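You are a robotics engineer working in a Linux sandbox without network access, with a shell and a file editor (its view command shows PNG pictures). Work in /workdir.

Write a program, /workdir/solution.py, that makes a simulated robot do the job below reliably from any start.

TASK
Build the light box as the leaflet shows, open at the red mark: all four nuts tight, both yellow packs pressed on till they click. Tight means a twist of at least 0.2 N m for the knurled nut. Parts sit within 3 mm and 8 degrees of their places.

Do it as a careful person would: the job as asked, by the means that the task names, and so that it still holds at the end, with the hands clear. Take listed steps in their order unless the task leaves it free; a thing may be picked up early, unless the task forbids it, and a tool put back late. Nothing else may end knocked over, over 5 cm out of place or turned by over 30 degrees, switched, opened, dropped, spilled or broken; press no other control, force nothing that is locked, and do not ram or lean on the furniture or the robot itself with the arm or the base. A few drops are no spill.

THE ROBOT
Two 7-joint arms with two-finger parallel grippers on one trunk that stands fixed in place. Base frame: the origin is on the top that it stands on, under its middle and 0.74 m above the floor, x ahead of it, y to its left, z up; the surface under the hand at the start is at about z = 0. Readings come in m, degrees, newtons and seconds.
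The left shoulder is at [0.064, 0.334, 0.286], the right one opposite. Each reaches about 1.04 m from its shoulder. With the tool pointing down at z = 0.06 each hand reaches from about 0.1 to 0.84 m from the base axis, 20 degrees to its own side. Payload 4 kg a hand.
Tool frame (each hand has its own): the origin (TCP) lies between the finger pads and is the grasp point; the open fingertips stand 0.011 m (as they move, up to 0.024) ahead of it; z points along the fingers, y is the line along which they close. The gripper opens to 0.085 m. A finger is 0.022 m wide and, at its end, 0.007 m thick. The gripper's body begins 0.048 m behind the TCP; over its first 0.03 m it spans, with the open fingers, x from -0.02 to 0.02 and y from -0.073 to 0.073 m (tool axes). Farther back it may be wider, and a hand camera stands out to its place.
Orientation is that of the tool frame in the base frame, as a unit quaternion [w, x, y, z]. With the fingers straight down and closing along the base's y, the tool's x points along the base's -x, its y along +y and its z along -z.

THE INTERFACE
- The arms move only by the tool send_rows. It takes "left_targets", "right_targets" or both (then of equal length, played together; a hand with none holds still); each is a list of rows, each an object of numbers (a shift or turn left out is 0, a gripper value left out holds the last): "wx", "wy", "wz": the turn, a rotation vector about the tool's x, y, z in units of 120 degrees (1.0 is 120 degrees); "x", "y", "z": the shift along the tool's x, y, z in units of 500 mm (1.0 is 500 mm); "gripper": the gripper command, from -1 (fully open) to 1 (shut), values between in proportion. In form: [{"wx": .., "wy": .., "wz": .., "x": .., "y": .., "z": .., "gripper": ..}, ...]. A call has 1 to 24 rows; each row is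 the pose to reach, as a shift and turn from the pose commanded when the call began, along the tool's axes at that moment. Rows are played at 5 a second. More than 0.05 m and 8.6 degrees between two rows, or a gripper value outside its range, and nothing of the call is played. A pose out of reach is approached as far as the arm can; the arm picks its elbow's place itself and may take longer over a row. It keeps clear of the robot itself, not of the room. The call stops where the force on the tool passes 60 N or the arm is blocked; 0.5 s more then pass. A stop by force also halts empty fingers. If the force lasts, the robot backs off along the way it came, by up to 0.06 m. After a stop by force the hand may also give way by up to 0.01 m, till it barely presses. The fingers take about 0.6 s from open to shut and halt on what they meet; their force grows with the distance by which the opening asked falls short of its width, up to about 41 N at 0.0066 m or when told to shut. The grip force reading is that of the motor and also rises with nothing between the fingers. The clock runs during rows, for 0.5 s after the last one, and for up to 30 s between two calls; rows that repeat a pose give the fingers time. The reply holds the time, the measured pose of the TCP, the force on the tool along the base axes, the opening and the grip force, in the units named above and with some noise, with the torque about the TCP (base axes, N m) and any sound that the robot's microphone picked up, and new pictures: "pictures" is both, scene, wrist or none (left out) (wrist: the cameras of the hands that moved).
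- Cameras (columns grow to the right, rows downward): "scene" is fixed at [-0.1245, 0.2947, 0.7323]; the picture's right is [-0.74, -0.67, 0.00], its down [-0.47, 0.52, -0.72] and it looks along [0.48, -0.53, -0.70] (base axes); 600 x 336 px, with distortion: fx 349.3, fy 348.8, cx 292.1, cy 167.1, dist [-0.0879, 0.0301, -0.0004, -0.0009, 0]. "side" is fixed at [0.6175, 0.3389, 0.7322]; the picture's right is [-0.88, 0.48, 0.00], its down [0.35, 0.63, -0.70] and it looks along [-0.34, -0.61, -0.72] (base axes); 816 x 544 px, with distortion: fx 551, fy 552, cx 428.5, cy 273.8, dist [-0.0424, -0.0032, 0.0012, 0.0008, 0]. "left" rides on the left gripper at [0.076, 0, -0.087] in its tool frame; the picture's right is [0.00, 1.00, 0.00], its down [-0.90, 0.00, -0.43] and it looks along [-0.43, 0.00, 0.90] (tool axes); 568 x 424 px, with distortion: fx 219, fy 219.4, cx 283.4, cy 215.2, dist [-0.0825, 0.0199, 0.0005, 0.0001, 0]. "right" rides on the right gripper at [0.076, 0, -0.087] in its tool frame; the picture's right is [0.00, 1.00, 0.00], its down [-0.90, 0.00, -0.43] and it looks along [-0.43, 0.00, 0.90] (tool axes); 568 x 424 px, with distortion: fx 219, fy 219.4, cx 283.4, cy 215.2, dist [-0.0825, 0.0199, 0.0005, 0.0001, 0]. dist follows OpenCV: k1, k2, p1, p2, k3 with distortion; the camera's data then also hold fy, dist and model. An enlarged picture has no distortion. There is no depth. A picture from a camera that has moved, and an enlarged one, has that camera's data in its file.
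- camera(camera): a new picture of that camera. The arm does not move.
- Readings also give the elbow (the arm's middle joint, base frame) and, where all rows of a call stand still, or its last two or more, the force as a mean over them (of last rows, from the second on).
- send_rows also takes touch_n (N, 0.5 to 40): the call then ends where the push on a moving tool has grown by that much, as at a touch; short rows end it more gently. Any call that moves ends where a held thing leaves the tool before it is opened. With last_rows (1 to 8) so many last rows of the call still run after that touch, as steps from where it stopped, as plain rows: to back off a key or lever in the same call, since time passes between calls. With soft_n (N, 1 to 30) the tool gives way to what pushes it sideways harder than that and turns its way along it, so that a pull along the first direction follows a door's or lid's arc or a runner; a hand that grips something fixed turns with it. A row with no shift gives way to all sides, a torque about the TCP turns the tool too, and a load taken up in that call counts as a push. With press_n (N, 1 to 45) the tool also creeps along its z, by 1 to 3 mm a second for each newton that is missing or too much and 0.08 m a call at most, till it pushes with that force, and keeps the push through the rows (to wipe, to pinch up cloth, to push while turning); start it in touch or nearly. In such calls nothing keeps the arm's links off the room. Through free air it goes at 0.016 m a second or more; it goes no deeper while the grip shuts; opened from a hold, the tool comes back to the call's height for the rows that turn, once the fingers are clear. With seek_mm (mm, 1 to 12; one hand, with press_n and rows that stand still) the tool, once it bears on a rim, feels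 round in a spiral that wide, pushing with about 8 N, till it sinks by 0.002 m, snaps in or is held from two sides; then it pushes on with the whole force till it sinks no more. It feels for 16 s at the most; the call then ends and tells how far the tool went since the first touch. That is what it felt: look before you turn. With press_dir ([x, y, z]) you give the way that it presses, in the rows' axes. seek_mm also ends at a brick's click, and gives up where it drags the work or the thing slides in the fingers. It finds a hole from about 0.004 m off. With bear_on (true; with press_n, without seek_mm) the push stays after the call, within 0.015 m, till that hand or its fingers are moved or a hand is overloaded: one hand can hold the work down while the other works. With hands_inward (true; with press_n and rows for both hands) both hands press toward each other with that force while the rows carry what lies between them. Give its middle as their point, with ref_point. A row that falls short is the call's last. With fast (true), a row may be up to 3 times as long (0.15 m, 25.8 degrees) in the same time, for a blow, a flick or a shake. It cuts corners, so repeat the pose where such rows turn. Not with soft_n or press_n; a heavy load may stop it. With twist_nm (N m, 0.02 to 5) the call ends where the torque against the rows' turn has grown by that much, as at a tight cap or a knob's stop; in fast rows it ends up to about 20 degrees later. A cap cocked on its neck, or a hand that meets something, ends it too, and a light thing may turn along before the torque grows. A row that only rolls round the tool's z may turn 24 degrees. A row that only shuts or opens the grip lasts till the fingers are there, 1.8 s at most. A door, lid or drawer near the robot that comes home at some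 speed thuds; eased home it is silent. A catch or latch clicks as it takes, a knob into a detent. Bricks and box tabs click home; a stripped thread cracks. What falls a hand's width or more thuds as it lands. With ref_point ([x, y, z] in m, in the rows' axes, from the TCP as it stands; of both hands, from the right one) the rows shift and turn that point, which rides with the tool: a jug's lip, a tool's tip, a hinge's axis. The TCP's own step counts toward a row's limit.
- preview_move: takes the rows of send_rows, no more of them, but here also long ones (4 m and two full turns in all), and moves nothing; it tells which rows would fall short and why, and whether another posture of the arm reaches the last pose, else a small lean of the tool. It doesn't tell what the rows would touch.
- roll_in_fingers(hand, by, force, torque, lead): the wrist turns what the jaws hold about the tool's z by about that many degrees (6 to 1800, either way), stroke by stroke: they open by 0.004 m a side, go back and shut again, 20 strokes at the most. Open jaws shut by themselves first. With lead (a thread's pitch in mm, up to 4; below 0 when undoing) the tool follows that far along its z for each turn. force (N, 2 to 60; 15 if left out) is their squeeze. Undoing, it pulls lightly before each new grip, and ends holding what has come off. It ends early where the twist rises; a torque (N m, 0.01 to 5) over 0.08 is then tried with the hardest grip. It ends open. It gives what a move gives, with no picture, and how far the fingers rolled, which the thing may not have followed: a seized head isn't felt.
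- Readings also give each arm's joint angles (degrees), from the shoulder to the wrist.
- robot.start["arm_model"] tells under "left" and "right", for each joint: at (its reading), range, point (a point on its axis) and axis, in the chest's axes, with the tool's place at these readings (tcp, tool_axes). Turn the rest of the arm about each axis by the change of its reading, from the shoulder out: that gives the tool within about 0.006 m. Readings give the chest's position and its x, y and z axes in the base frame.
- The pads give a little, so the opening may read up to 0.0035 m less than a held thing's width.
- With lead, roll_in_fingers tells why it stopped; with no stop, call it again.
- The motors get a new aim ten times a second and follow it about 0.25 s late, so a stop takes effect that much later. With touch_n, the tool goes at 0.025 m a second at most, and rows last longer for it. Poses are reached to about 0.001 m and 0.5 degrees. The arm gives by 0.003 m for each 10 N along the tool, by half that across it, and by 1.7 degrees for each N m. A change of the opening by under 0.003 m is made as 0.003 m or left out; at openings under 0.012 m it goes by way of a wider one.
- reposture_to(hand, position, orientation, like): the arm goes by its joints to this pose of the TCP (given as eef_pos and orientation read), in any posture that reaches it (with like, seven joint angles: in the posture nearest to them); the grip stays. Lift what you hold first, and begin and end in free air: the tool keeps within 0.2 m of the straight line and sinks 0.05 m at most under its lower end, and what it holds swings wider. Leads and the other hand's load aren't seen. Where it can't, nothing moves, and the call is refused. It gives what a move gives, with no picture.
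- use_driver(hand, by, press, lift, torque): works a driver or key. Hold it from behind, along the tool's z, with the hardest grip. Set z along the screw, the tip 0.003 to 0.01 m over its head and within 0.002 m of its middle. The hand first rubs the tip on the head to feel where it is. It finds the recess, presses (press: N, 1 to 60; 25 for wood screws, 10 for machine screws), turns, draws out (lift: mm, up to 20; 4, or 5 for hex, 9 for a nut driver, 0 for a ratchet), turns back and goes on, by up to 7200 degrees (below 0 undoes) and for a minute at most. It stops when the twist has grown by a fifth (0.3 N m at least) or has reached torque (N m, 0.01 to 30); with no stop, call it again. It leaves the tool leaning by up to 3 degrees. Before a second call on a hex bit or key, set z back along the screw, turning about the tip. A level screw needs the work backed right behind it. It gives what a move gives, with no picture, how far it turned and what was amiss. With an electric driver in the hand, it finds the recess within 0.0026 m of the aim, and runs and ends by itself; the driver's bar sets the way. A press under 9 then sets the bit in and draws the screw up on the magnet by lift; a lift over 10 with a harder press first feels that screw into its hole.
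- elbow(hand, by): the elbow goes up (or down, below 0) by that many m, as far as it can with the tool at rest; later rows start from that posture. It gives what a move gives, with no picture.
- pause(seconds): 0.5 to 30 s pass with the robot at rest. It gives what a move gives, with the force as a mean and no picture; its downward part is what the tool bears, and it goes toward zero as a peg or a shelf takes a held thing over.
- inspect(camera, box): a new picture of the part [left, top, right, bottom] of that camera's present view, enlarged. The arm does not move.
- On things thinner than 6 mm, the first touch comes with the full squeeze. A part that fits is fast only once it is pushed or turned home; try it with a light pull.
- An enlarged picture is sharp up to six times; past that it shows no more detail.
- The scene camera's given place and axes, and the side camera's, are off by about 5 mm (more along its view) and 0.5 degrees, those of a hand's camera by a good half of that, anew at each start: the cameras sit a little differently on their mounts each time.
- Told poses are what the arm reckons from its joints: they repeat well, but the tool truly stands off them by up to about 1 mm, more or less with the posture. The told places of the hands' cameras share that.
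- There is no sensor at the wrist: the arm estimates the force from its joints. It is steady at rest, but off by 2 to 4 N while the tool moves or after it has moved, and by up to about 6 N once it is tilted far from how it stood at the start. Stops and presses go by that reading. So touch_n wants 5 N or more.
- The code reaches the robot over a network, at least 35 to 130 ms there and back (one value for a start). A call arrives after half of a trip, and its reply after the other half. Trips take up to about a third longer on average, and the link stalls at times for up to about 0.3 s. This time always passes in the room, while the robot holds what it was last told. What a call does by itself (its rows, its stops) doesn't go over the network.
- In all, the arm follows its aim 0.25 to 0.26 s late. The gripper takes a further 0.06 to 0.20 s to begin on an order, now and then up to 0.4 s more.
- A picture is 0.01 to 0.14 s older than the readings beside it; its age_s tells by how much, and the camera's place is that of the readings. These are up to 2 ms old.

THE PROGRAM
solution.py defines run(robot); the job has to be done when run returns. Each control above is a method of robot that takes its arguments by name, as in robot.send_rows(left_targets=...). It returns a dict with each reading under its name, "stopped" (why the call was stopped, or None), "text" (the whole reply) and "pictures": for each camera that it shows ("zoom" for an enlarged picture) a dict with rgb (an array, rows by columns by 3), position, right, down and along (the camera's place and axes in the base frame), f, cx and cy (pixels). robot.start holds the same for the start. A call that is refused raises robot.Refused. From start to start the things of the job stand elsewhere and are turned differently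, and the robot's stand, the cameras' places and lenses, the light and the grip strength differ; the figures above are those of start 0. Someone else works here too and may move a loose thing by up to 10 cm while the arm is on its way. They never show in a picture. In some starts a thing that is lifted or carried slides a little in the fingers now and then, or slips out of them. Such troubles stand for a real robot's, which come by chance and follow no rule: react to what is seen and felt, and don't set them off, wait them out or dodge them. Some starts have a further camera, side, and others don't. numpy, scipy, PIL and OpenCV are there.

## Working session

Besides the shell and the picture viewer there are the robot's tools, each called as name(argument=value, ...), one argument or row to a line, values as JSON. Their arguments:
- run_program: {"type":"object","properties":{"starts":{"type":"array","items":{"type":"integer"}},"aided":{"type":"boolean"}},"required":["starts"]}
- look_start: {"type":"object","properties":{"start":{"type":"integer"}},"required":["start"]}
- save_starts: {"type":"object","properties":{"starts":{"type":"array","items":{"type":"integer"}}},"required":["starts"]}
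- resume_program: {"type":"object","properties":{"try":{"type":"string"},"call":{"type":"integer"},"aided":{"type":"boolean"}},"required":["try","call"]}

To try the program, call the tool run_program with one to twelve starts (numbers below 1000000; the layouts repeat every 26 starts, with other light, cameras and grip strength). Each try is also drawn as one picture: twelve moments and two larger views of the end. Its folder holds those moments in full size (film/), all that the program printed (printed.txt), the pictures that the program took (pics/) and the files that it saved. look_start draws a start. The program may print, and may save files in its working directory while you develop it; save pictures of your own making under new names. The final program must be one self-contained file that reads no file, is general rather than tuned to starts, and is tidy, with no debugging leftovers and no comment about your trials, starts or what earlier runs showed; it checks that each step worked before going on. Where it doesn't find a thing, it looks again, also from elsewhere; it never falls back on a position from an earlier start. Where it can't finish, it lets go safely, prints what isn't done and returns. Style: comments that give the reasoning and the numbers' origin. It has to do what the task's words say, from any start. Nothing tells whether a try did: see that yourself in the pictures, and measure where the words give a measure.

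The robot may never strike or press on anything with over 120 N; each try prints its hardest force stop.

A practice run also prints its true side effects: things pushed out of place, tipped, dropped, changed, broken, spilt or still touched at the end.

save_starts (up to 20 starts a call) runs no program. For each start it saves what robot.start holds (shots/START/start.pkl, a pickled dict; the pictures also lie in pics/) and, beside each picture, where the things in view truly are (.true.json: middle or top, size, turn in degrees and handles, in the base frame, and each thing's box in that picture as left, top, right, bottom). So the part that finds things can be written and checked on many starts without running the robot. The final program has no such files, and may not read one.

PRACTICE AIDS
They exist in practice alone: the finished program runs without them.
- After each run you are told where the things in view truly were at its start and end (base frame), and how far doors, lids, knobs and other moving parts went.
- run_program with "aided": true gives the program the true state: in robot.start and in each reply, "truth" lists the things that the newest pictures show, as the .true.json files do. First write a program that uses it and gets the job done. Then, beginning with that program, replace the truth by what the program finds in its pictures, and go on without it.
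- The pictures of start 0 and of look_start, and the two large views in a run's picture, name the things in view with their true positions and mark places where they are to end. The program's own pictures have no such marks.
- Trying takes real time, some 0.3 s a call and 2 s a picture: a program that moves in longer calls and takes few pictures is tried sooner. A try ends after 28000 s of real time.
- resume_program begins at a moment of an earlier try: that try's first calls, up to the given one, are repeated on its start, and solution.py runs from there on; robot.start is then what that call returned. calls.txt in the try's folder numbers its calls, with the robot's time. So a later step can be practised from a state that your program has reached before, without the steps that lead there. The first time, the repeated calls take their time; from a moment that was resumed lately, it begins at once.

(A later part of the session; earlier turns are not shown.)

```bash
cd /workdir && cat build.sh && cat src/10_base.py src/20_shapes.py src/25_parts.py
```

```text
#!/bin/bash
# build.sh [dev files...] : src/*.py + the given files -> solution.py
cat /workdir/src/*.py "$@" > /workdir/solution.py && python -m py_compile /workdir/solution.py
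"""Builds the light box in the leaflet's order: puck, four posts, backdrop opposite
the red mark, two diffusers, two rails, two light bars, four nuts, two packs.

The right arm does the work and its camera finds everything, by fitting models of the
parts' edges to its pictures; the left arm keeps away and only lends its camera.  Each part
is measured before it is taken, in the jaws and in its place.  It goes in by touch; nuts
are turned till the torque stops them, and packs pushed till they click.  When a step fails,
the table is surveyed anew, and a part that fell or was moved is found, stood up and used.

Lengths are in metres and angles in degrees unless told otherwise; poses are 4 x 4 matrices.
"""
from contextlib import suppress
from copy import copy
from itertools import islice

import cv2
import numpy as np
from scipy import fft
from scipy.ndimage import distance_transform_edt
from scipy.optimize import least_squares
from scipy.spatial.transform import Rotation

MM = 0.001
UP = np.array([0.0, 0.0, 1.0])


class Trouble(Exception):
    """A step went wrong in a way that its caller may try again."""


# ---------------------------------------------------------------- geometry

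def frame(p=(0, 0, 0), R=None):
    T = np.eye(4)
    T[:3, 3] = p
    if R is not None:
        T[:3, :3] = R
    return T


def rot(axis, degrees):
    return frame(R=Rotation.from_euler(axis, degrees, degrees=True).as_matrix())


def flat(x, y, z, yaw):
    return frame((x, y, z)) @ rot("z", yaw)


def shifted(T, d):
    return frame(d) @ T


def inv(T):
    return frame(-T[:3, :3].T @ T[:3, 3], T[:3, :3].T)


def apply(T, P):
    return np.asarray(P, float) @ T[:3, :3].T + T[:3, 3]


def twist(v):
    """Six numbers (shift in m, rotation vector in rad) as a frame."""
    return frame(v[:3], Rotation.from_rotvec(v[3:]).as_matrix())


def untwist(T):
    return np.r_[T[:3, 3], Rotation.from_matrix(T[:3, :3]).as_rotvec()]


def yaw_of(T):
    return np.degrees(np.arctan2(T[1, 0], T[0, 0]))


def upright(T):
    return flat(*T[:3, 3], yaw_of(T))


def wrap(angle, period=360.0):
    return (angle + period / 2) % period - period / 2


def apart(A, B):
    return np.linalg.norm(A[:2, 3] - B[:2, 3])


def unit(v):
    return v / np.maximum(np.linalg.norm(v, axis=-1, keepdims=True), 1e-12)


def hand_pose(p, yaw, lean=0.0):
    """Fingers down, the hand camera on the side that yaw points to; lean tips
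    the wrist toward the camera's side, about the line along which the jaws close."""
    return flat(*p, yaw) @ rot("y", lean) @ rot("x", 180)


def above(hand, height):
    """The hand drawn back upward in the plane of its pads, as it has to for a part that leans sideways."""
    return shifted(hand, unit(UP - hand[:3, 1] * hand[2, 1]) * height)


def lean_of(T):
    return np.degrees(np.arctan2(-T[2, 0], -T[2, 2]))


# ---------------------------------------------------------------- shapes

def rectangle(lx, ly, x=0.0, y=0.0):
    return np.array([(-1, -1), (1, -1), (1, 1), (-1, 1)]) * [lx / 2, ly / 2] + [x, y]


def circle(diameter, x=0.0, y=0.0, n=24):
    a = np.arange(n) * 2 * np.pi / n
    return np.c_[np.cos(a), np.sin(a)] * diameter / 2 + [x, y]


class Solid:
    """An upright convex prism; it hides what is behind it and must not be run into."""

    def __init__(self, outline, z0, z1):
        side = np.roll(outline, -1, 0) - outline
        out = unit(np.c_[side[:, 1], -side[:, 0], np.zeros(len(side))])
        self.normals = np.vstack([out, UP, -UP])
        self.offsets = np.r_[(out[:, :2] * outline).sum(1), z1, -z0]
        self.corners = np.array([(x, y, z) for x, y in outline for z in (z0, z1)])

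    def moved(self, T):
        new = copy(self)
        new.normals, new.corners = self.normals @ T[:3, :3].T, apply(T, self.corners)
        new.offsets = self.offsets + new.normals @ T[:3, 3]
        return new

    def distance(self, P):
        return (P @ self.normals.T - self.offsets).max(-1)

    def hides(self, eye, P, grow):
        start = self.normals @ eye - self.offsets - grow
        rate = (P - eye) @ self.normals.T
        t = -start / np.where(np.abs(rate) < 1e-9, 1e-9, rate)
        enter = np.where(rate < 0, t, -np.inf).max(1)
        leave = np.where(rate >= 0, t, np.inf).min(1)
        return (enter < leave) & (enter < 1) & (leave > 0)


class Shape:
    """A part as solids and as points along its edges, each with the edge's
    direction and the normals of the two faces that meet there.  The origin is
    the middle of the underside, x runs along the length."""

    def __init__(self, solids=()):
        self.solids = list(solids)
        self.points = np.zeros((0, 4, 3))

    def moved(self, T):
        new = Shape(solid.moved(T) for solid in self.solids)
        new.points = self.points @ T[:3, :3].T
        new.points[:, 0] += T[:3, 3]
        return new

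    def edge(self, a, b, face1, face2, step):
        a, b = np.array(a, float), np.array(b, float)
        n = max(1, round(np.linalg.norm(b - a) / step))
        new = [(a + (b - a) * (i + 0.5) / n, unit(b - a), face1, face2) for i in range(n)]
        self.points = np.concatenate([self.points, np.array(new, float)])
        return self

    def rim(self, outline, z, step, up=1, out=1):
        """The edge round a top (up=1) or bottom face; out=-1 for a hole, 0 for a print."""
        for a, b in zip(outline, np.roll(outline, -1, 0)):
            side = unit(np.array([b[1] - a[1], a[0] - b[0], 0])) * out if out else UP
            self.edge([*a, z], [*b, z], UP * up, side, step)
        return self

    def solid(self, outline, z0, z1):
        self.solids.append(Solid(outline, z0, z1))
        return self

    def sides(self, outline, z0, z1, step):
        faces = Solid(outline, z0, z1).normals[:-2]
        for i, corner in enumerate(outline):
            self.edge([*corner, z0], [*corner, z1], faces[i], faces[i - 1], step)
        return self

    def block(self, outline, z0, z1, step):
        self.solid(outline, z0, z1).rim(outline, z1, step).rim(outline, z0, step, up=-1)
        return self.sides(outline, z0, z1, step)


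# Sizes were measured in enlarged pictures, heights also by touch.  Edges are a little
# rounded, so that a block's outline looks half a millimetre smaller than the block.
ROUNDED = 0.5 * MM
PLATE, RECESS_FLOOR, ROD_TOP = 14 * MM, 8 * MM, 156 * MM
POST_TOP, RAIL_TOP, BAR_TOP = 124 * MM, 132 * MM, 144 * MM
RODS = rectangle(180 * MM, 130 * MM)


def box_shape(length, width, height, step):
    return Shape().block(rectangle(length - ROUNDED, width - ROUNDED), 0, height, step)


def round_shape(diameter, z0, z1, chamfer=0.0):
    side, low, high = circle(diameter, n=48), z0 + chamfer, z1 - chamfer
    shape = Shape().solid(side, z0, high).sides(side, low, high, 2 * MM)
    return shape.rim(circle(diameter - 2 * chamfer, n=48), z1, 5 * MM).rim(side, low, 5 * MM, up=-1)


def pack_shape(size=np.array([50, 22, 20]) * MM, r=2.5 * MM):
    """The pack's edges are so round that only its silhouette is sharp."""
    shape, half = Shape().solid(rectangle(*size[:2] - r), r / 2, size[2] - r / 2), size / 2 - r
    for along, u, v in (np.roll(np.eye(3), k, 0) for k in range(3)):
        facets = circle(2) @ [u, v]
        for f, g in zip(facets, np.roll(facets, -1, 0)):
            out = unit(f + g)
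            middle = UP * size[2] / 2 + np.sign(out) * half + out * r
            shape.edge(middle - along * half, middle + along * half, f, g, along @ half / 8)
    return shape


def plate_shape():
    shape = box_shape(0.21, 0.16, PLATE, 6 * MM)
    for x, y in RODS:
        shape.solid(rectangle(8 * MM, 8 * MM, x, y), 0, ROD_TOP)
    return shape


def rods_shape(places):
    """The rods' threaded ends: 6 mm thick, chamfered to 4 mm."""
    shape = Shape()
    for x, y in places:
        thread = circle(6 * MM, x, y)
        shape.solid(thread, 0, ROD_TOP - 1.5 * MM).sides(thread, POST_TOP, ROD_TOP - 1.5 * MM, MM)
        shape.rim(circle(4 * MM, x, y), ROD_TOP, MM)
    return shape


def post_shape():
    half, groove, core, height = 12 * MM, 2.25 * MM, 7.6 * MM, 110 * MM
    side = np.array([(-half, -half), (-groove, -half), (-groove, -core), (groove, -core), (groove, -half)])
    section = np.vstack([side @ rot("z", -a)[:2, :2] for a in (0, 90, 180, 270)])
    shape = Shape().solid(rectangle(2 * half, 2 * half), 0, height)
    shape.rim(section, height, 1.5 * MM).rim(rectangle(8.7 * MM, 8.7 * MM), height, 1.5 * MM, out=-1)
    shape.rim(section, 0, 1.5 * MM, up=-1)
    faces = shape.solids[0].normals[:4]
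    for i in range(4):
        for k, other in ((0, faces[i - 1]), (1, faces[i]), (4, faces[i])):
            shape.edge([*section[5 * i + k], 0], [*section[5 * i + k], height], faces[i], other, 6 * MM)
    return shape


def panel_shape(length, height=108 * MM):
    """Seen edge on, a panel shows its length only by its short edges, so these get more points."""
    shape = box_shape(length, 3.3 * MM, height, 3 * MM)
    for x in (-1, 1):
        for z, up in ((0, -UP), (height, UP)):
            end = x * (length - ROUNDED) / 2
            shape.edge([end, -MM, z], [end, MM, z], up, [x, 0, 0], 0.25 * MM)
    return shape


def strip_shape(length, height):
    shape = box_shape(length, 24 * MM, height, 3 * MM)
    for x in (-1, 1):
        shape.rim(circle(8 * MM, x * (length / 2 - 12 * MM), n=16), height, MM, out=-1)
    return shape


def bar_shape():
    shape = strip_shape(204 * MM, 12 * MM)
    for x in (-1, 1):
        shape.rim(rectangle(8 * MM, 8 * MM, x * 12 * MM), 12 * MM, MM, out=0)
    return shape


def nut_shape():
    """The knurled ring with the hole through it and the hub below it."""
    hole, hub = circle(8 * MM, n=16), circle(16 * MM, n=48)
    shape = round_shape(26 * MM, 4 * MM, 16 * MM).rim(hole, 16 * MM, MM, out=-1)
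    return shape.solid(hub, 0, 4 * MM).rim(hub, 0, MM, up=-1).rim(hole, 0, MM, up=-1, out=-1)


# Colours as mean and spread of log red/green, log green/blue and log green, each less that of
# the wooden table, which takes out the camera's cast and gain.  Measured over many pictures.
COLOURS = {"wood": ((0.02, 0.03, -0.15), (0.06, 0.06, 0.6)),
           "mark": ((0.64, -0.22, -0.55), (0.25, 0.12, 0.5)),
           "base": ((-0.29, -0.19, 0.2), (0.05, 0.05, 0.5)),
           "puck": ((-0.11, -0.15, 0.05), (0.04, 0.05, 0.45)),
           "post": ((-0.16, -0.29, -0.1), (0.06, 0.06, 0.6)),
           "backdrop": ((-0.33, -0.46, -0.85), (0.08, 0.08, 0.5)),
           "diffuser": ((-0.15, -0.27, -0.25), (0.07, 0.1, 0.6)),
           "rail": ((0.55, 0.15, -0.45), (0.18, 0.25, 0.6)),
           "light bar": ((-0.16, -0.29, -0.85), (0.06, 0.07, 0.5)),
           "nut": ((0.02, 0.46, -0.15), (0.14, 0.19, 0.7)),
           "pack": ((0.05, 0.95, -0.2), (0.15, 0.35, 0.7))}


class Kind:
    """A kind of part in one stance.  It looks the same after a turn by symmetry (a fine step stands for
    round) and is laid out at the heights in feet: on its holder or on the table.  The jaws open by spare
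    a side and take it bite below its top, at one of the grips (offset toward the camera, turn)."""

    def __init__(self, name, shape, size, symmetry, feet=(0,), bite=0, spare=0, grips=((0, 0),)):
        self.name, self.colour, self.shape, self.symmetry, self.grips = name, name, shape, symmetry, grips
        self.length, self.width, self.height = self.size = np.array(size) * MM
        self.feet, self.bite, self.spare = np.array(feet) * MM, bite * MM, spare * MM
        self.round = symmetry < 90
        self.outline = circle(self.width) if self.round else rectangle(self.length, self.width)
        self.body = Solid(self.outline, 0, self.height)
        self.corners = Solid(rectangle(self.length, self.width), 0, self.height).corners
        # Points just inside the part: from any side they show its colour.
        self.skin = np.c_[np.vstack([self.outline * 0.6, self.outline * 0.4]),
                          [self.height - min(self.height / 8, 0.012)] * 2 * len(self.outline)]
        self.stances, self.before, self.tip, self.axis = [self], self, frame(), UP * self.round

    def tipped(self, turn, back, symmetry=180, colour=None, seen=True):
        """Adds the stance in which the part has fallen over from this one, toward x (turn 0) or y (turn 90).
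        tip turns it back by so many degrees, from where it topples onto its broad side by itself."""
        def fall(angle):
            return rot("z", turn) @ rot("y", angle) @ rot("z", -turn)

        size = np.abs(fall(90)[:3, :3] @ self.size) / MM
        T = frame(UP * size[2] * MM / 2) @ fall(90) @ frame(-UP * self.height / 2)
        # At 45 degrees the fingers' corners reach 13.5 mm from the grip, and must clear the table both times.
        # A finger that ends up under a toppling part needs 9.5 mm of it to stick out.
        offset = max(16 - self.height / MM / 2, self.height / MM / 2 - 30) * (back == 90)
        bite = min(size[2] - (2.5 if back == 90 else 9.5), size[2] / 2 + 11, 40)
        grips = [(offset, turn), (-offset, turn + 180), (0, turn + 90), (0, turn + 270)]
        if size[0] > 100 and size[1] < 30:
            grips += [(x * size[0], t) for x in ((0, 0.4, -0.4) if offset else (0.25, -0.25)) for t in (0, 180)]
        kind = Kind(self.name, self.shape.moved(T), size, symmetry, (0,), bite, 4, grips)
        edge = frame(self.size * [1, 1, 0] / 2)
        kind.stances, kind.before, kind.tip = self.stances, self, edge @ fall(90 - back) @ inv(edge) @ inv(T)
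        kind.axis, kind.colour = apply(fall(90), self.axis), colour or self.name
        self.stances += [kind] * seen
        return kind


BASE = Kind("base", plate_shape(), (210, 160, 14), 180)
PUCK = Kind("puck", round_shape(0.05, 0, 0.024, MM), (50, 50, 24), 15, bite=15, spare=7)
POST = Kind("post", post_shape(), (24, 24, 110), 90, (10, 0), bite=32, spare=7)
BACKDROP = Kind("backdrop", panel_shape(0.164), (164, 3, 108), 180, (5,), bite=40, spare=10,
                grips=[(offset, 0) for offset in (20, 0, 40, -20)])
DIFFUSER = Kind("diffuser", panel_shape(0.114), (114, 3, 108), 180, (5,), bite=40, spare=10,
                grips=[(offset, 0) for offset in (0, 15, -15)])
RAIL = Kind("rail", strip_shape(0.154, 0.008), (154, 24, 8), 180, (12, 0), bite=7.5, spare=5,
            grips=[(offset, 0) for offset in (0, -20, 20, -36, 36)])
BAR = Kind("light bar", bar_shape(), (204, 24, 12), 180, (12, 0), bite=10, spare=5,
           grips=[(offset, 0) for offset in (0, -20, 20, -42, 42)])
NUT = Kind("nut", nut_shape(), (26, 26, 16), 15, bite=13, spare=6)
PACK = Kind("pack", pack_shape(), (50, 22, 20), 180, bite=14, spare=6, grips=[(0, 0), (0, 90)])
PANELS = BACKDROP, DIFFUSER
# How the parts lie after a fall.  Only the nut and the bar, with its cream strip, show which way up they are.
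PUCK.tipped(0, 45)
POST.tipped(0, 90)
BACKDROP.tipped(90, 90)
DIFFUSER.tipped(90, 90)
RAIL.tipped(90, 45)
BAR.tipped(90, 45, 360)
BAR.tipped(0, 90, 360).tipped(0, 90, colour="puck")
NUT.tipped(0, 56, 360).tipped(0, 90, 15)
PACK.tipped(0, 45)
# On any of its long faces a pack looks the same, so these two stances aren't looked for.
ON_SIDE = PACK.tipped(90, 65, 360, seen=False)
UPSIDE_DOWN = ON_SIDE.tipped(90, 65, seen=False)
RECESS = Shape().rim(circle(51.5 * MM, n=48), PLATE, 5 * MM, out=-1)
SLOT = Shape().solid(rectangle(0.18, 0.04), -0.005, 0.022)


class Thing:
    def __init__(self, kind, pose, quality=1.0):
        self.kind, self.pose, self.quality = kind, pose, quality

    @property
    def middle(self):
        return apply(self.pose, UP * self.kind.height / 2)

    @property
    def gripped(self):
        """Its pose in the jaws, which stand a panel that leans in its slot upright over its foot."""
        roll = np.degrees(np.arcsin(self.pose[2, 1]))
        return self.pose @ rot("x", -roll if self.kind in PANELS and abs(roll) < 4 else 0)
```

```bash
cd /workdir && cat src/30_vision.py src/40_arm.py
```

```text
# ---------------------------------------------------------------- pictures

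class View:
    """A picture with its camera.  mount is the measured error of the told camera place."""

    def __init__(self, picture, mount=np.eye(4), blockers=()):
        self.rgb = np.asarray(picture["rgb"], np.float32)
        self.size = np.array(self.rgb.shape[1::-1])
        self.focal = np.array([picture["f"], picture.get("fy", picture["f"])])
        self.centre = np.array([picture["cx"], picture["cy"]])
        self.dist = picture.get("dist", np.zeros(5))
        axes = np.array([picture[k] for k in ("right", "down", "along")]).T
        self.told = frame(picture["position"], Rotation.from_matrix(axes).as_matrix())
        self.mount, self.blockers = mount, list(blockers)
        self._slopes = {}

    @property
    def pose(self):
        return self.told @ self.mount

    def project(self, P):
        Q = apply(inv(self.pose), P)
        depth = np.maximum(Q[..., 2], 1e-6)
        # The lens formula folds back far outside the picture, so clip there.
        x, y = np.clip(Q[..., 0] / depth, -2.2, 2.2), np.clip(Q[..., 1] / depth, -2.2, 2.2)
        k1, k2, p1, p2 = self.dist[:4]
        r = x * x + y * y
        g = 1 + k1 * r + k2 * r * r
        return np.stack([x * g + 2 * p1 * x * y + p2 * (r + 2 * x * x),
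                         y * g + p1 * (r + 2 * y * y) + 2 * p2 * x * y], -1) * self.focal + self.centre

    def shows(self, P, others=(), border=4):
        uv = self.project(P)
        seen = ((uv > border) & (uv < self.size - 1 - border)).all(-1)
        eye = self.pose[:3, 3]
        for shape, T, grow in [(s, T, 1.5 * MM) for s, T in self.blockers] + list(others):
            back = inv(T)
            for solid in shape.solids:
                seen[seen] = ~solid.hides(apply(back, eye), apply(back, P[seen]), grow)
        return seen

    def slopes(self, level):
        """Gradients of brightness and of two colour ratios at 1/2**level of the size.
        Ratios don't change in a shadow, so they count more than brightness."""
        if level not in self._slopes:
            small = cv2.GaussianBlur(self.rgb, (0, 0), 0.8)
            for _ in range(level):
                small = cv2.pyrDown(small)
            r, g, b = np.moveaxis(np.log(small + 20), -1, 0)
            layers = np.dstack([g, 2.5 * (r - g), 2 * (g - b)])
            self._slopes[level] = np.stack([cv2.Sobel(layers, cv2.CV_32F, *d, scale=1 / 8)
                                            for d in ((1, 0), (0, 1))], -1)
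        return self._slopes[level]


def sample(image, uv):
    flat_uv = np.float32(uv).reshape(len(uv), -1, 2)
    got = cv2.remap(image, flat_uv[..., 0], flat_uv[..., 1], cv2.INTER_LINEAR, borderMode=cv2.BORDER_REPLICATE)
    return got.reshape(uv.shape[:-1] + image.shape[2:])


def outline_in(view, shape, T, axes, others):
    """The shape's visible edge points: pixels, edge normals, and how the pixels
    move with each of the given twists of the shape."""
    P, along, face1, face2 = np.moveaxis(shape.points, 1, 0)
    ray = unit(apply(inv(T), view.pose[:3, 3]) - P)
    a, b, bend = (face1 * ray).sum(1), (face2 * ray).sum(1), (face1 * face2).sum(1)
    # The facets of a round side show no edge except along its silhouette.
    keep = np.where((bend > 0.9) & (bend < 0.9999), a * b < 0, np.maximum(a, b) > 0.02)
    keep &= np.abs((along * ray).sum(1)) < 0.985
    P, along = P[keep], along[keep]
    keep = view.shows(apply(T, P), [(shape, T, -0.6 * MM)] + [(s, S, 1 * MM) for s, S in others])
    P, along = P[keep], along[keep]
    uv = view.project(apply(T, P))
    tangent = unit(view.project(apply(T, P + along * 1e-4)) - uv)
    moves = [(view.project(apply(T @ twist(a * 1e-4), P)) - uv) / 1e-4 for a in axes]
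    return uv, tangent[:, ::-1] * [1, -1], np.stack(moves, -1)


def edge_strength(view, level, uv, normal):
    """0 to 1: how clearly an edge with this normal runs through each pixel."""
    slopes = view.slopes(level)
    at = np.clip(np.rint(uv / 2 ** level).astype(int), 0, np.array(slopes.shape[1::-1]) - 1)
    g = slopes[at[..., 1], at[..., 0]]
    nx, ny = np.float32(normal[..., :1]), np.float32(normal[..., 1:])
    across = np.sqrt(((g[..., 0] * nx + g[..., 1] * ny) ** 2).sum(-1))
    along = np.sqrt(((g[..., 1] * nx - g[..., 0] * ny) ** 2).sum(-1))
    net = np.maximum(across - along, 0)
    return net / (net + 0.06)


def nearest_edges(view, uv, normal, reach):
    """For each point the sub-pixel distance to the best edge across it, and whether there is one."""
    steps = np.arange(-reach - 1.5, reach + 1.6, 0.5)
    tangent = normal[:, ::-1] * [1, -1]
    line = uv[:, None] + steps[:, None] * normal[:, None]
    profile = sum(sample(view.rgb, line + t * tangent[:, None]) for t in (-2, -1, 0, 1, 2)) / 5
    change = profile[:, 4:] + profile[:, 3:-1] - profile[:, 1:-3] - profile[:, :-4]
    slope = np.linalg.norm(change, axis=-1) / 3
    left, mid, right = slope[:, :-2], slope[:, 1:-1], slope[:, 2:]
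    steps = steps[3:-3]
    merit = np.where((mid >= left) & (mid > right), np.sqrt(mid), 0) * np.exp(-0.7 * (steps / reach) ** 2)
    i, k = np.arange(len(uv)), merit.argmax(1)
    a, b, c = left[i, k], mid[i, k], right[i, k]
    offset = steps[k] + 0.25 * (a - c) / np.minimum(a - 2 * b + c, -1e-6)
    # Grain gives slopes of about one grey level a pixel.
    return offset, (merit[i, k] > 0) & (b > 2.0 + 0.008 * profile.mean((1, 2)))


X, Y, Z, ROLL, PITCH, YAW = np.eye(6)
DEG = np.radians(1)


class Fit:
    """quality is the share of the visible edge points that lie on an edge; hold is the
    mean square of how far these move with each freedom, which says how well it is fixed."""

    def __init__(self, pose, quality=0.0, hold=None):
        self.pose, self.quality, self.hold = pose, quality, hold


def search(views, shape, T, freedom, others):
    """Coarse-to-fine search of the pose over the ranges in freedom; the few best poses."""
    axes, ranges = np.array([a for a, _ in freedom]), np.array([r for _, r in freedom])
    seen = [(v,) + outline_in(v, shape, T, axes, others) for v in views]
    seen = [(v, uv[::k], n[::k], J[::k]) for v, uv, n, J in seen if len(uv) for k in [1 + len(uv) // 160]]
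    if not seen:
        return []
    pixels = np.sqrt(np.mean(np.concatenate([(J ** 2).sum(1) for _, _, _, J in seen]), 0))
    level = 0
    while level < 4 and np.prod(2 * np.ceil(ranges * pixels / 2 ** level / 1.5) + 1) > 5000:
        level += 1
    step = 1.5 * 2 ** level / pixels
    grid = [np.linspace(-r, r, 2 * int(np.ceil(r / s)) + 1) * (r > 0.4 * s) for r, s in zip(ranges, step)]
    tries = np.stack(np.meshgrid(*[np.unique(g) for g in grid]), -1).reshape(-1, len(axes))
    around = np.stack(np.meshgrid(*[(-1, 0, 1)] * len(axes)), -1).reshape(-1, len(axes))
    while True:
        score = sum(edge_strength(v, level, uv + np.einsum("nik,mk->mni", J, tries), n).sum(1)
                    for v, uv, n, J in seen)
        best = []
        for k in np.argsort(-score)[:300]:
            if len(best) < 6 and all(np.abs((tries[k] - b) / step).max() > 1.6 for b in best):
                best.append(tries[k])
        if level == 0:
            return [T @ twist(b @ axes) for b in best[:3]]
        level, step = level - 1, step / 2
        tries = np.concatenate([b + around * step for b in best])


def refine(views, shape, T, freedom, others):
    axes, ranges = np.array([a for a, _ in freedom]), np.array([r for _, r in freedom])
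    for reach in (4, 3, 2.5, 2, 2):
        rows = [(np.einsum("ni,nik->nk", n, J),) + nearest_edges(v, uv, n, reach)
                for v in views for uv, n, J in [outline_in(v, shape, T, axes, others)] if len(uv)]
        if not rows:
            return Fit(T)
        A, offset, found = (np.concatenate(c) for c in zip(*rows))
        move = np.zeros(len(axes))
        for _ in range(4):
            w = found / (1 + ((offset - A @ move) / (0.3 * reach)) ** 2) ** 2
            # The weak prior keeps a freedom that the picture says nothing about where it was.
            move = np.linalg.solve((A.T * w) @ A + np.diag(9 / ranges ** 2), (A.T * w) @ offset)
        T = T @ twist(move @ axes)
    # The few extra points in the divisor keep a mostly hidden shape from scoring well.
    return Fit(T, np.sum(found & (np.abs(offset - A @ move) < 1.2)) / (len(offset) + 2), (A.T * w) @ A / (w.sum() + 2))


def fit(views, shape, T, freedom, others=()):
    """Lay a shape's edges on those in the pictures.  freedom lists (twist, range) in the shape's own axes."""
    fits = [refine(views, shape, S, freedom, others) for S in search(views, shape, T, freedom, others)]
    return max(fits, key=lambda f: f.quality, default=Fit(T))


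def on_table(reach, turn=0.0):
    return [(X, reach), (Y, reach)] + ([(YAW, turn * DEG)] if turn else [])


def about(T, freedom):
    """Twists given in the frame T, as twists in the frame that T is given in."""
    return [(untwist(T @ twist(a * 1e-4) @ inv(T)) / 1e-4, r) for a, r in freedom]


# ---------------------------------------------------------------- the arm

# From the arm model: the right shoulder, and the lengths of upper arm, forearm and wrist to TCP.
SHOULDER = np.array([0.06, -0.33, 0.286])
UPPER_ARM, FOREARM, HAND_LENGTH = 0.4208, 0.3143, 0.3095
ELBOW = 0.088  # the housings round it reach 0.084 m from the told point
OPEN = 0.085


def azimuth(p):
    return np.degrees(np.arctan2(p[1] - SHOULDER[1], p[0] - SHOULDER[0]))


def posture(T, side=1):
    """Joint angles for a hand pose with the elbow up, in the upright plane through
    shoulder and wrist, where it can't swing into the wall.  side is -1 for the left arm."""
    wrist = T[:3, 3] - HAND_LENGTH * T[:3, 2] - SHOULDER * [1, side, 1]
    heading, d = np.degrees(np.arctan2(wrist[1], wrist[0])), np.linalg.norm(wrist)

    def angle(p, q, opposite):
        return np.degrees(np.arccos(np.clip((p * p + q * q - opposite ** 2) / (2 * p * q), -1, 1)))

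    elbow = 180 - angle(UPPER_ARM, FOREARM, d)
    shoulder = np.degrees(np.arccos(wrist[2] / d)) - angle(UPPER_ARM, d, FOREARM)
    rest = inv(rot("z", heading) @ rot("y", shoulder + elbow)) @ T @ rot("z", 180)
    a, b, c = Rotation.from_matrix(rest[:3, :3]).as_euler("ZYZ", degrees=True)
    if abs(a) > 90:
        a, b, c = wrap(a + 180), -b, wrap(c + 180)
    return np.array([heading * side, shoulder, 0, elbow, -a * side, b, -c * side])


def links(q):
    """Elbow and hand frames of the right arm in such a posture."""
    elbow = frame(SHOULDER) @ rot("z", q[0]) @ rot("y", q[1]) @ frame(UP * UPPER_ARM)
    wrist = elbow @ rot("y", q[3]) @ frame(UP * FOREARM) @ rot("z", -q[4]) @ rot("y", q[5])
    return elbow, wrist @ frame(UP * HAND_LENGTH) @ rot("z", 180 - q[6])


def tips_ahead(opening):
    """How far the fingertips stand ahead of the TCP: 11 mm when open, 24 mm when shut, on 57 mm links."""
    return 0.011 + 0.057 * (np.sqrt(1 - (0.64 - max(OPEN - opening, 0) / 0.114) ** 2) - 0.768)


def hand_balls(opening):
    """The hand as balls (x, y, z, radius in the tool frame), sized from pictures of it."""
    h, t = opening / 2 / MM, tips_ahead(opening) / MM
    half = [(x, h + 3.5, t - z, 4) for x in (-7, 0, 7) for z in (4, 12, 22, 32)]
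    half += [(x, h + y, t - z, 9) for x in (-6, 6) for y, z in ((10, 42), (20, 54))]
    half += [(0, 50 + h / 4, -55, 14), (0, 50 + h / 4, -78, 14), (0, 30, -62, 21)]
    half += [(-42, 8, -112, 24), (55, 25, -175, 30)]
    axis = [(0, 0, -z, 42) for z in (92, 120, 150)] + [(0, 0, -z, 50) for z in (190, 230, 270, 310)]
    return np.array(half + [(x, -y, z, r) for x, y, z, r in half] + axis + [(52, 0, -112, 18), (82, 0, -98, 23)]) * MM


class Dropped(Trouble):
    """The held part has left the jaws."""


class Refused(Trouble):
    """The robot wouldn't carry out a call; nothing has moved."""


class Arm:
    """The right arm.  Rows count from the pose last commanded, which is kept as aim."""

    def __init__(self, robot):
        self.robot, self.state = robot, dict(robot.start)
        self.aim = self.pose
        self.holding = None  # the width of what the jaws hold
        self.heard = ""

    def call(self, control, aim=None, **arguments):
        try:
            reply = getattr(self.robot, control)(**arguments)
        except self.robot.Refused as refusal:
            raise Refused(f"{control} was refused: {refusal}")
        self.state.update(reply)
        self.heard += " ".join(line for line in reply["text"].splitlines() if line.startswith("heard"))
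        stopped = reply["stopped"] or ("out of reach" if "out of reach" in reply["text"] else None)
        self.aim = self.pose if stopped or aim is None else aim
        if self.holding and self.opening < min(self.holding / 2, self.holding - 2 * MM):
            # The jaws open at once, since they may have closed on the rod down which the part slid.
            self.grip(max(self.holding + 0.01, 0.03))
            raise Dropped("the part slipped out of the jaws")
        return stopped

    @property
    def pose(self):
        w, x, y, z = self.state["right_orientation"]
        return frame(self.state["right_eef_pos"], Rotation.from_quat([x, y, z, w]).as_matrix())

    @property
    def opening(self):
        return self.state["right_grip_width"]

    @property
    def force(self):
        """How hard the tool bears down."""
        return self.state["right_contact_force"][2]

    def picture(self, camera, box=None):
        self.call("inspect", self.aim, camera=camera, box=box) if box else self.call("camera", self.aim, camera=camera)
        return self.state["pictures"]["zoom" if box else camera]

    def reposture(self, T, hand="right"):
        x, y, z, w = Rotation.from_matrix(T[:3, :3]).as_quat().tolist()
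        return self.call("reposture_to", T if hand == "right" else self.aim, hand=hand, position=T[:3, 3].tolist(),
                         orientation=[w, x, y, z], like=posture(T, 1 if hand == "right" else -1).tolist())

    def play(self, poses, **options):
        rows = [dict(zip(("x", "y", "z", "wx", "wy", "wz"),
                         (untwist(inv(self.aim) @ T) / np.repeat([0.5, 120 * DEG], 3)).tolist())) for T in poses]
        return self.call("send_rows", None if "press_n" in options else poses[-1], right_targets=rows, **options)

    def move(self, T, step=0.02, **options):
        """A straight line to T, step metres (or four times as many radians) a row."""
        start = self.aim
        way = untwist(inv(start) @ T)
        n = max(1, int(np.ceil(max(np.linalg.norm(way[:3]), np.linalg.norm(way[3:]) / 4) / step)))
        poses = [start @ twist(way * (i + 1) / n) for i in range(n)]
        for i in range(0, n, 24):
            stopped = self.play(poses[i:i + 24], **options)
            if stopped:
                return stopped
        return None

    def grip(self, opening):
        self.holding = None
        self.call("send_rows", self.aim, right_targets=[{"gripper": float(np.clip(1 - 2 * opening / OPEN, -1, 1))}])
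```

```bash
cd /workdir && cat src/50_scene.py src/60_plan.py
```

```text
# ---------------------------------------------------------------- finding things

CELL = 2 * MM
TABLE = np.stack(np.meshgrid(np.arange(384) * CELL - 0.04, np.arange(640) * CELL - 0.82, [0.0], indexing="ij"), -1)[:, :, 0]


def tints(rgb):
    r, g, b = np.moveaxis(np.log(rgb + 6), -1, 0)
    return np.stack([r - g, g - b, g], -1)


def wood_tint(view):
    """The table's colour: the median of the bright, tan pixels over the work place."""
    P = TABLE[70:270:4, 200:460:4].reshape(-1, 3)
    t = tints(sample(view.rgb, view.project(P[view.shows(P)]))[:, None])[:, 0]
    return np.median(t[(t[:, 0] > 0.05) & (t[:, 0] < 0.5) & (t[:, 1] > 0.15) & (t[:, 1] < 0.8) & (t[:, 2] > 4.2)], 0)


def likeness(rgb, wood, colour):
    mean, spread = COLOURS[colour]
    return np.float32(np.exp(-0.5 * (((tints(rgb) - wood - mean) / spread) ** 2).sum(-1)))


def colour_at(views, wood, colour, P, others=()):
    """How well the colour fits at these points, as a mean over the views that show them."""
    got = [likeness(sample(v.rgb, v.project(Q)), wood, colour) for v in views
           for Q in [P[v.shows(P, [(s, T, 2 * MM) for s, T in others])]] if len(Q)]
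    return np.concatenate(got).mean() if got else 0.0


def covered(view, bodies, grow):
    """A mask of the pixels that these bodies cover, grow pixels wider."""
    mask = np.zeros(view.rgb.shape[:2], np.uint8)
    for shape, T in bodies:
        for solid in shape.solids:
            cv2.fillConvexPoly(mask, cv2.convexHull(np.int32(np.rint(view.project(apply(T, solid.corners))))), 1)
    return np.float32(cv2.dilate(mask, np.ones((2 * grow + 1,) * 2)))


def laid_out(view, image, P):
    """The image's values where the points P show, and 0 outside of it."""
    uv = np.float32(view.project(P))
    return cv2.remap(np.float32(image), uv[..., 0], uv[..., 1], cv2.INTER_LINEAR)


def overlay(views, wood, kind, foot, others):
    """All views laid on the plane of the part's top, where only things of that height
    agree: edges (strength and doubled angle as a complex number), and the part's colour."""
    edges, paint, total, most = 0, 0, 0, 1e-9
    P = TABLE + UP * (foot + kind.height)
    # Known bodies are blanked out, except for those of another kind that the part may lie on.
    alike = [stance.shape for stance in kind.stances]
    others = [(Shape(s for s in shape.solids if shape in alike or apply(T, s.corners)[:, 2].max() > foot + 3 * MM), T)
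              for shape, T in others]
    for view in views:
        clear = laid_out(view, 1 - covered(view, view.blockers + others, 2), P)
        weight = cv2.erode(clear, np.ones((3, 3))) / ((P - view.pose[:3, 3]) ** 2).sum(-1) ** 2
        layers = laid_out(view, tints(cv2.GaussianBlur(view.rgb, (0, 0), 0.6) + 14) * [2.5, 2, 1], P)
        slope = sum(cv2.Sobel(layers, cv2.CV_32F, *d, scale=1 / 8) * k for d, k in (((0, 1), 1), ((1, 0), 1j)))
        tensor = (slope ** 2).sum(-1)
        edges += weight * tensor / (np.abs(tensor) + 0.05 ** 2)
        paint += weight * laid_out(view, likeness(view.rgb, wood, kind.colour), TABLE + UP * (foot + kind.skin[0, 2]))
        total, most = total + weight, np.maximum(most, weight)
    # What one view alone shows may be at any height, so it counts half.
    return edges / (total + most), paint / (total + most)


def sightings(views, wood, kind, foot, others, count):
    """Things where the outline of the part's top lies on edges and holds its colour, best first."""
    edges, paint = (fft.fft2(np.complex64(m)) for m in overlay(views, wood, kind, foot, others))
    rim = np.moveaxis(Shape().rim(kind.outline, 0, CELL / 2).points, 1, 0)
    step = min(np.degrees(3 * CELL / kind.length), 15)
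    best, best_yaw = np.zeros(edges.shape), np.zeros(edges.shape)

    def matched(spectrum, P, values):
        pattern = np.zeros(spectrum.shape, np.complex64)
        np.add.at(pattern, tuple(np.rint(P[:, :2] / CELL).astype(int).T), values / len(P))
        return np.maximum(fft.ifft2(spectrum * np.conj(fft.fft2(pattern))).real, 0)

    for yaw in [0] if kind.round else np.arange(0, min(kind.symmetry, 180), step):
        T = rot("z", yaw)
        normal = apply(T, rim[3]) @ [1, 1j, 0]
        inside = np.vstack([apply(T, rim[0]) * k for k in (0.4, 0.55, 0.7)])
        score = matched(edges, apply(T, rim[0]), normal ** 2) * matched(paint, inside, 1.0)
        best, best_yaw = np.maximum(best, score), np.where(score > best, yaw, best_yaw)
    peaks = np.argwhere((best == cv2.dilate(best, np.ones((9, 9)))) & (best > 0.015))
    peaks = sorted(map(tuple, peaks), key=lambda at: -best[at])[:count]
    return [Thing(kind, flat(*TABLE[at][:2], foot, best_yaw[at] + turn), best[at])
            for at in peaks for turn in range(0, kind.symmetry, 180)]


def standing(kind, reach, turn):
    """The freedom of a loose part; a panel also leans in its slot."""
    lean = about(frame(UP * kind.height), [(ROLL, 3 * DEG)]) if kind in PANELS else []
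    return on_table(reach, 0 if kind.round else turn) + lean


def askew(kind, reach, turn):
    """The freedom of a part that may have fallen: all but the spin of a round one."""
    turns = [(axis, turn * DEG) for axis in (ROLL, PITCH, YAW) if abs(axis[3:] @ kind.axis) < 0.5]
    return about(frame(UP * kind.height / 2), [(axis, reach) for axis in (X, Y, Z)] + turns)


def overlap(a, b):
    """Whether the middle line of one thing runs through the other."""
    def inside(p, q):
        line = apply(inv(q.pose) @ p.pose, np.outer(np.linspace(-0.4, 0.4, 17), [p.kind.length, 0, 0]))
        return ((np.abs(line[:, :2]) < [q.kind.length / 2 + 4 * MM, q.kind.width / 2 + 8 * MM]).all(1)).any()
    return inside(a, b) or inside(b, a)


def rated(views, wood, guess, freedom, others):
    """The guess fitted in the three nearest views.  In many pictures real parts scored over 0.75 and look-alikes under 0.7."""
    kind, P = guess.kind, apply(guess.pose, guess.kind.skin)
    views = sorted(views, key=lambda v: np.linalg.norm(v.pose[:3, 3] - P[0]) / (v.shows(P).mean() + 1e-3))[:3]
    found = fit(views, kind.shape, guess.pose, freedom, others + [(SLOT, guess.pose)] * (kind in PANELS))
    colour = min(colour_at(views, wood, kind.colour, apply(found.pose, kind.skin), others) / 0.2, 1)
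    sunk = max(-apply(found.pose, kind.corners)[:, 2].min() - 2 * MM, 0)
    return Thing(kind, found.pose, found.quality * colour * (1 - sunk / 0.02))


def best_first(things, taken=()):
    """The things by quality, without those in the place of a better one or of a taken one."""
    kept = []
    for thing in sorted(things, key=lambda t: -t.quality):
        if not any(overlap(thing, t) for t in [*taken, *kept]):
            kept.append(thing)
    return kept


def detect(views, wood, kind, count, known):
    """Up to count parts, as they are laid out for the job, that are none of the known things."""
    others = [(t.kind.shape, t.pose) for t in known]
    things = [rated(views, wood, guess, standing(kind, 6 * MM, 3), others)
              for foot in kind.feet for guess in sightings(views, wood, kind, foot, others, count + 4)]
    return [t for t in best_first(things, known) if t.quality > 0.68][:count]


def hunt(views, wood, kind, feet, others, count, guesses=()):
    """What may be a part of this kind in any stance, also aslant, at about one of these heights."""
    guesses = list(guesses)
    for stance in kind.stances:
        found = [t for foot in feet for t in sightings(views, wood, stance, foot, others, count)]
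        guesses += sorted(found, key=lambda t: -t.quality)[:3 * count]
    return best_first(rated(views, wood, t, askew(t.kind, 7 * MM, 10), others) for t in guesses)


def leaning(views, wood, thing, others):
    """A part that fits badly may lean farther than a fit can follow, so start again from steeper
    poses while that helps.  So wide a search also flatters look-alikes, so it has to end in a good fit."""
    best, stances, tips = thing, thing.kind.stances, [(0, 0), *circle(40 * DEG, n=5), *circle(80 * DEG, n=9)]
    while 0.15 < best.quality < 0.8:
        tilts = [frame(best.middle) @ twist(np.r_[0, 0, 0, tilt, 0]) for tilt in tips]
        starts = [Thing(kind, T @ frame(R=best.pose[:3, :3]) @ frame(-UP * kind.height / 2)) for kind in stances for T in tilts]
        found = max((rated(views, wood, t, askew(t.kind, 7 * MM, 12), others) for t in starts), key=lambda t: t.quality)
        if found.quality < best.quality + 0.03:
            break
        best, stances = found, [found.kind]
    return best if best.quality > 0.64 else thing


class Clutter:
    """Wall, leaflet and whatever else stands around: all the space through which
    no view shows the table or a known body.  That errs on the large side."""
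    STEP = 3 * CELL

    def __init__(self, views, wood, bodies):
        floor, levels = TABLE[::3, ::3], np.arange(60) * self.STEP
        free = np.zeros((len(levels),) + floor.shape[:2], bool)
        votes = np.zeros(floor.shape[:2])
        # Under a part on a holder the table isn't bare.
        on_holders = [(shape, T) for shape, T in bodies if T[2, 3] > 4 * MM]
        for view in views:
            table = cv2.erode(np.float32(likeness(view.rgb, wood, "wood") > 0.2), np.ones((3, 3)))
            known, clear = np.maximum(table, covered(view, bodies, 4)), 1 - covered(view, view.blockers, 3)
            free |= np.array([laid_out(view, known * clear, floor + UP * z) > 0.5 for z in levels])
            votes += laid_out(view, (2 * known - 1) * (1 - covered(view, on_holders, 4)) * clear, floor)
        # Nothing hangs over the table, so above a free place all is free.  Specks are noise.
        height = np.uint8((~np.logical_or.accumulate(free)).sum(0))
        height = cv2.morphologyEx(cv2.medianBlur(height, 5), cv2.MORPH_CLOSE, np.ones((3, 3)))
        # The leaflet at the far side slopes back at 60 degrees, which views from the front can't carve.
        behind = np.zeros(height.shape[1])
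        for x, row in zip(floor[:, 0, 0], height):
            behind = (behind + 1) * (row > 0)
            if x > 0.45:
                row[:] = np.minimum(row, 0.08 / self.STEP + 2.2 * behind)
        solid = height[..., None] > np.arange(len(levels))
        self.gaps = (distance_transform_edt(~solid) - distance_transform_edt(solid)) * self.STEP
        self.bare = distance_transform_edt((votes > 0) & (height == 0)) * self.STEP
        # By touch, the wall stands at least 8 mm behind where the table seems to end.
        self.wall = np.median([floor[0, row.argmax(), 1] for row in height == 0 if row.any()]) - 8 * MM

    def cells(self, P):
        return tuple(np.clip(np.rint((P - TABLE[0, 0]) / self.STEP).astype(int), 0, np.array(self.gaps.shape) - 1).T)

    def distance(self, P):
        return self.gaps[self.cells(P)]

    def bare_table(self, P):
        """How far the bare table reaches round these points."""
        return self.bare[self.cells(P)[:2]]


# ---------------------------------------------------------------- planning

CRUISE = 0.195  # hand and load cross the table above this: 35 mm over the finished box


def raised(T, load=()):
    """T moved up until fingertips and load (points in the tool frame) are at cruising height."""
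    lowest = apply(T, [(-0.011, 0, 0.024), (0.011, 0, 0.024), *load])[:, 2].min()
    return shifted(T, UP * max(CRUISE - lowest, 0))


def reachable(*poses):
    """Within the joints' ranges (elbow 2 to 145, wrist 117 and 175 degrees), with a margin.  The wrist
    mustn't flip over between the poses: rows would run it into its stop and then swing the elbow out."""
    angles = [posture(T) for T in poses]
    return np.ptp(angles, axis=0).max() < 90 and all(
        22 < q[3] < 143 and abs(q[5]) < 113 and abs(q[6]) < 170 and (abs(q[4]) < 60 or abs(q[5]) > 25) for q in angles)


class Grip:
    """The hand in a part's frame: as it comes, and once the jaws are shut.  The two
    differ by the skew, through which the closing jaws turn a part that lies on the table."""

    def __init__(self, kind, lean=0, offset=0, turn=0, skew=0):
        self.span = kind.length if turn % 180 else kind.width
        a, s = np.radians(abs(lean)), np.radians(abs(skew))
        # The hand leans about a point 8 mm behind the fingertips, which goes
        # up so that the corners of the 22 mm wide fingers come no lower.
        pads = hand_pose(UP * (kind.height - kind.bite + (8 * np.cos(a) + 11 * np.sin(a)) * MM), 0, lean)
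        hand = pads @ frame([0, 0, 8 * MM - tips_ahead(self.span)])
        self.coming, self.shut = (rot("z", turn) @ flat(offset * MM, 0, 0, angle) @ hand for angle in (skew, 0))
        self.opening = self.span / np.cos(s) + (22 * MM / np.cos(a) + kind.bite * np.tan(a)) * np.tan(s) + 2 * kind.spare
        self.load = apply(inv(self.shut), kind.corners)
        balls = hand_balls(self.opening)
        self.fits = self.opening <= OPEN and (kind.body.distance(apply(self.coming, balls[:, :3])) > balls[:, 3] + MM).all()


class Room:
    """What the arm must not run into."""

    def __init__(self):
        # The robot's own parts: the right arm's column with the 8 mm that the hand stays off it, the left arm, the mast.
        self.fixed = [Solid(circle(0.121, *SHOULDER[:2], n=12), 0, 0.34),
                      Solid(circle(0.15, SHOULDER[0], -SHOULDER[1], n=12), 0, 0.8),
                      Solid(circle(0.15, 0.03, 0, n=12), 0, 0.12),
                      Solid(circle(0.11, -0.02, 0, n=12), 0, 0.8)]
        self.wall, self.clutter, self.base, self.least_gap = -np.inf, None, None, 2 * MM
        # bumps are the hand's poses at which a grip has failed.
        self.loose, self.built, self.bumps = [], [], []

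    def bodies(self, but=None):
        """Shape and pose of each known part; built parts are kept in the base's frame."""
        found = [(t.kind.shape, t.pose) for t in self.loose if t is not but]
        found += [(t.kind.shape, self.base @ t.pose) for t in self.built if t is not but]
        return found + ([] if self.base is None else [(BASE.shape, self.base)])

    def box(self):
        """The base with what is built on it, as one coarse shape."""
        shape = plate_shape()
        for t in self.built:
            outline, z = t.kind.outline @ t.pose[:2, :2].T + t.pose[:2, 3], t.pose[2, 3]
            shape.block(outline, z, z + t.kind.height, 8 * MM)
        return shape

    def clearance(self, poses, opening, load=(), but=None):
        """The least gaps that hand, elbow and load leave at these hand poses: to what
        is known for sure, and to the clutter, which may be smaller than it seems."""
        balls = np.vstack([hand_balls(opening)] + [(*p, 0) for p in load])
        P = np.vstack([np.vstack([apply(T, balls[:, :3]), links(posture(T))[0][:3, 3]]) for T in poses])
        radius = np.tile(np.r_[balls[:, 3], ELBOW], len(poses))
        # Only fingers and load may come close to the table.
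        gap = np.minimum(P[:, 2] + 0.02 * (radius < 5 * MM), P[:, 1] - self.wall)
        for solid in self.fixed:
            gap = np.minimum(gap, solid.distance(P))
        low = P[:, 2] - radius < CRUISE
        for shape, T in self.bodies(but):
            Q = apply(inv(T), P[low])
            for solid in shape.solids:
                gap[low] = np.minimum(gap[low], solid.distance(Q))
        near = P[:, 2] < 0.45
        return (gap - radius).min(), (self.clutter.distance(P[near]) - radius[near]).min() if self.clutter else 1

    def handiest(self, poses, hand, opening, thing, load, swung=False):
        """Of these poses of a thing, the one where the hand (given in its
        frame) can best come straight down.  Returns a cost and that pose."""
        best = np.inf, None
        for S in poses:
            low = S @ hand
            high, q = raised(low, load), np.abs(posture(low))
            # Prefer the fingers upright, the wrist near the middle of its range, and the arm not swung round behind its column.
            slant = np.degrees(np.arccos(np.clip(-low[2, 2], -1, 1)))
            cost = slant / 16 + q[6] / 100 + max(q[0] - 80, 0) / 10
            cost += 7 * sum(np.abs(low - T).max() < 0.3 and apart(low, T) < 0.015 for T in self.bumps)
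            if cost < best[0] and slant < 58 and reachable(low, high):
                way = [above(low, z) for z in np.arange(0, high[2, 3] - low[2, 3] + 0.02, 0.02)]
                gap, doubtful = self.clearance(way, opening, load if swung else (), but=thing)
                cost += max(np.interp(gap / MM, (-3, 2, 8, 15), (24, 6, 2, 0)),
                            np.interp(doubtful / MM, (-30, 0, 8, 15), (24, 8, 2, 0)))
                if cost < best[0] and gap > self.least_gap and doubtful > -30 * MM:
                    best = cost, S
        return best

    def plan(self, thing, goals, stance, anyhow=False):
        """A grip that suits the thing and one of the goals, where it is to stand in this stance: its cost and (grip,
        pose to take it at, pose to put it at).  The hand leans only as far as reach, obstacles or tipping ask for."""
        best, kind = (np.inf, None), thing.kind
        tip = frame() if stance is kind else kind.tip
        sources = [thing.gripped @ rot("z", turn) for turn in range(0, 360, kind.symmetry)]
        goals = [T @ rot("z", turn) for T in goals for turn in range(0, 360, stance.symmetry)]
        # Just to be moved, a part may be held by its very end, and a long one on the table turned by the closing jaws.
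        end = 6 if kind.round else kind.length / MM / 2 - 4
        grips = list(kind.grips) + [(end * k, 0) for k in (0.7, -0.7, 1, -1)] * (anyhow and stance is kind)
        turnable = anyhow and kind.length > 2 * max(kind.width, kind.height) and thing.pose[2, 3] < 5 * MM
        choices = [(rank * 0.7 + abs(skew) / 8, lean, *where, skew) for lean in range(-54, 49, 6)
                   for rank, where in enumerate(grips) for skew in (range(-45, 46, 15) if turnable else (0,))]
        for cost, *choice in sorted(choices, key=lambda choice: choice[0] + abs(choice[1]) / 8):
            if cost + abs(choice[0]) / 16 >= best[0]:
                continue
            grip = Grip(kind, *choice)
            if grip.fits and (tip @ grip.shut)[2, 2] < -0.5:
                taking, source = self.handiest(sources, grip.coming, grip.opening, thing, grip.load, choice[-1] != 0)
                if cost + taking < best[0]:
                    putting, target = self.handiest(goals, tip @ grip.shut, grip.opening, thing, grip.load)
                    if cost + taking + putting < best[0]:
                        best = cost + taking + putting, (grip, source, target)
        return best

    def free_spots(self, thing, stance, count=10):
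        """Poses on bare table from which an upright hand can take a thing again, at count
        places that lie some way apart; those at a handy distance from the shoulder come first."""
        grip, bodies = Grip(stance), self.bodies(thing)
        line = np.outer(np.linspace(-0.5, 0.5, 9), [max(stance.length - stance.width, 0), 0, 0]) + UP * 0.013
        places, spots, room = TABLE[60:270:5, ::5].reshape(-1, 3), [], stance.width / 2 + 0.022
        places = places[(self.clutter.bare_table(places) > room) & (places[:, 1] > self.wall + 0.09)]
        rank = np.abs(np.linalg.norm(places[:, :2] - SHOULDER[:2], axis=1) - 0.33)

        def free(T):
            P = apply(T, line)
            return (P[:, 1].min() > self.wall + 0.09 and self.clutter.bare_table(P).min() > room
                    and all(solid.distance(apply(inv(S), P)).min() > room for shape, S in bodies for solid in shape.solids)
                    and self.handiest([T, T @ rot("z", 180)], grip.coming, grip.opening, thing, grip.load)[0] < 5)

        for p in places[np.argsort(rank + 0.2 * np.linalg.norm(places - thing.middle, axis=1))]:
            if count and all(np.linalg.norm(p - T[:3, 3]) > 0.05 for T in spots):
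                # A long part fits only at a few angles.
                turns = range(0, stance.symmetry, 15 if stance.length > 0.15 else 45)
                turned = list(filter(free, (flat(*p, azimuth(p) + turn) for turn in turns)))
                spots, count = spots + turned, count - bool(turned)
        return spots

    def way_is_clear(self, A, B, opening, load):
        a, b = posture(A), posture(B)
        poses = [links(a + (b - a) * t)[1] for t in np.linspace(0, 1, 19)]
        ends = np.minimum(np.array(self.clearance([A, B], opening, load)) - MM, [12 * MM, 0])
        return all(self.clearance(poses, opening, load) >= ends)

    def route(self, A, B, opening, load):
        """The fewest stops that bring the hand from A to B.  Detours lead over the middle of the work place,
        where the wrist has room to turn, or past the wall with the upper arm upright or leaning back."""
        a, b = posture(A), posture(B)
        if self.way_is_clear(A, B, opening, load):
            return [B]
        stops = [raised(links([heading, upper, 0, fore - upper, 0, 180 - fore, turn])[1], load)
                 for heading in (20, a[0], b[0]) for upper, fore in ((8, 115), (0, 120), (-15, 118)) for turn in (a[6], b[6])]
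        stops = [T for T in stops if reachable(T) and min(self.clearance([T], opening, load)) > 12 * MM]
        ways = [[A]]
        for way in ways:
            for T in [T for T in stops if self.way_is_clear(way[-1], T, opening, load)]:
                if self.way_is_clear(T, B, opening, load):
                    return way[1:] + [T, B]
                stops = [S for S in stops if S is not T]
                ways.append(way + [T])
        raise Trouble("the arm found no free way")
```

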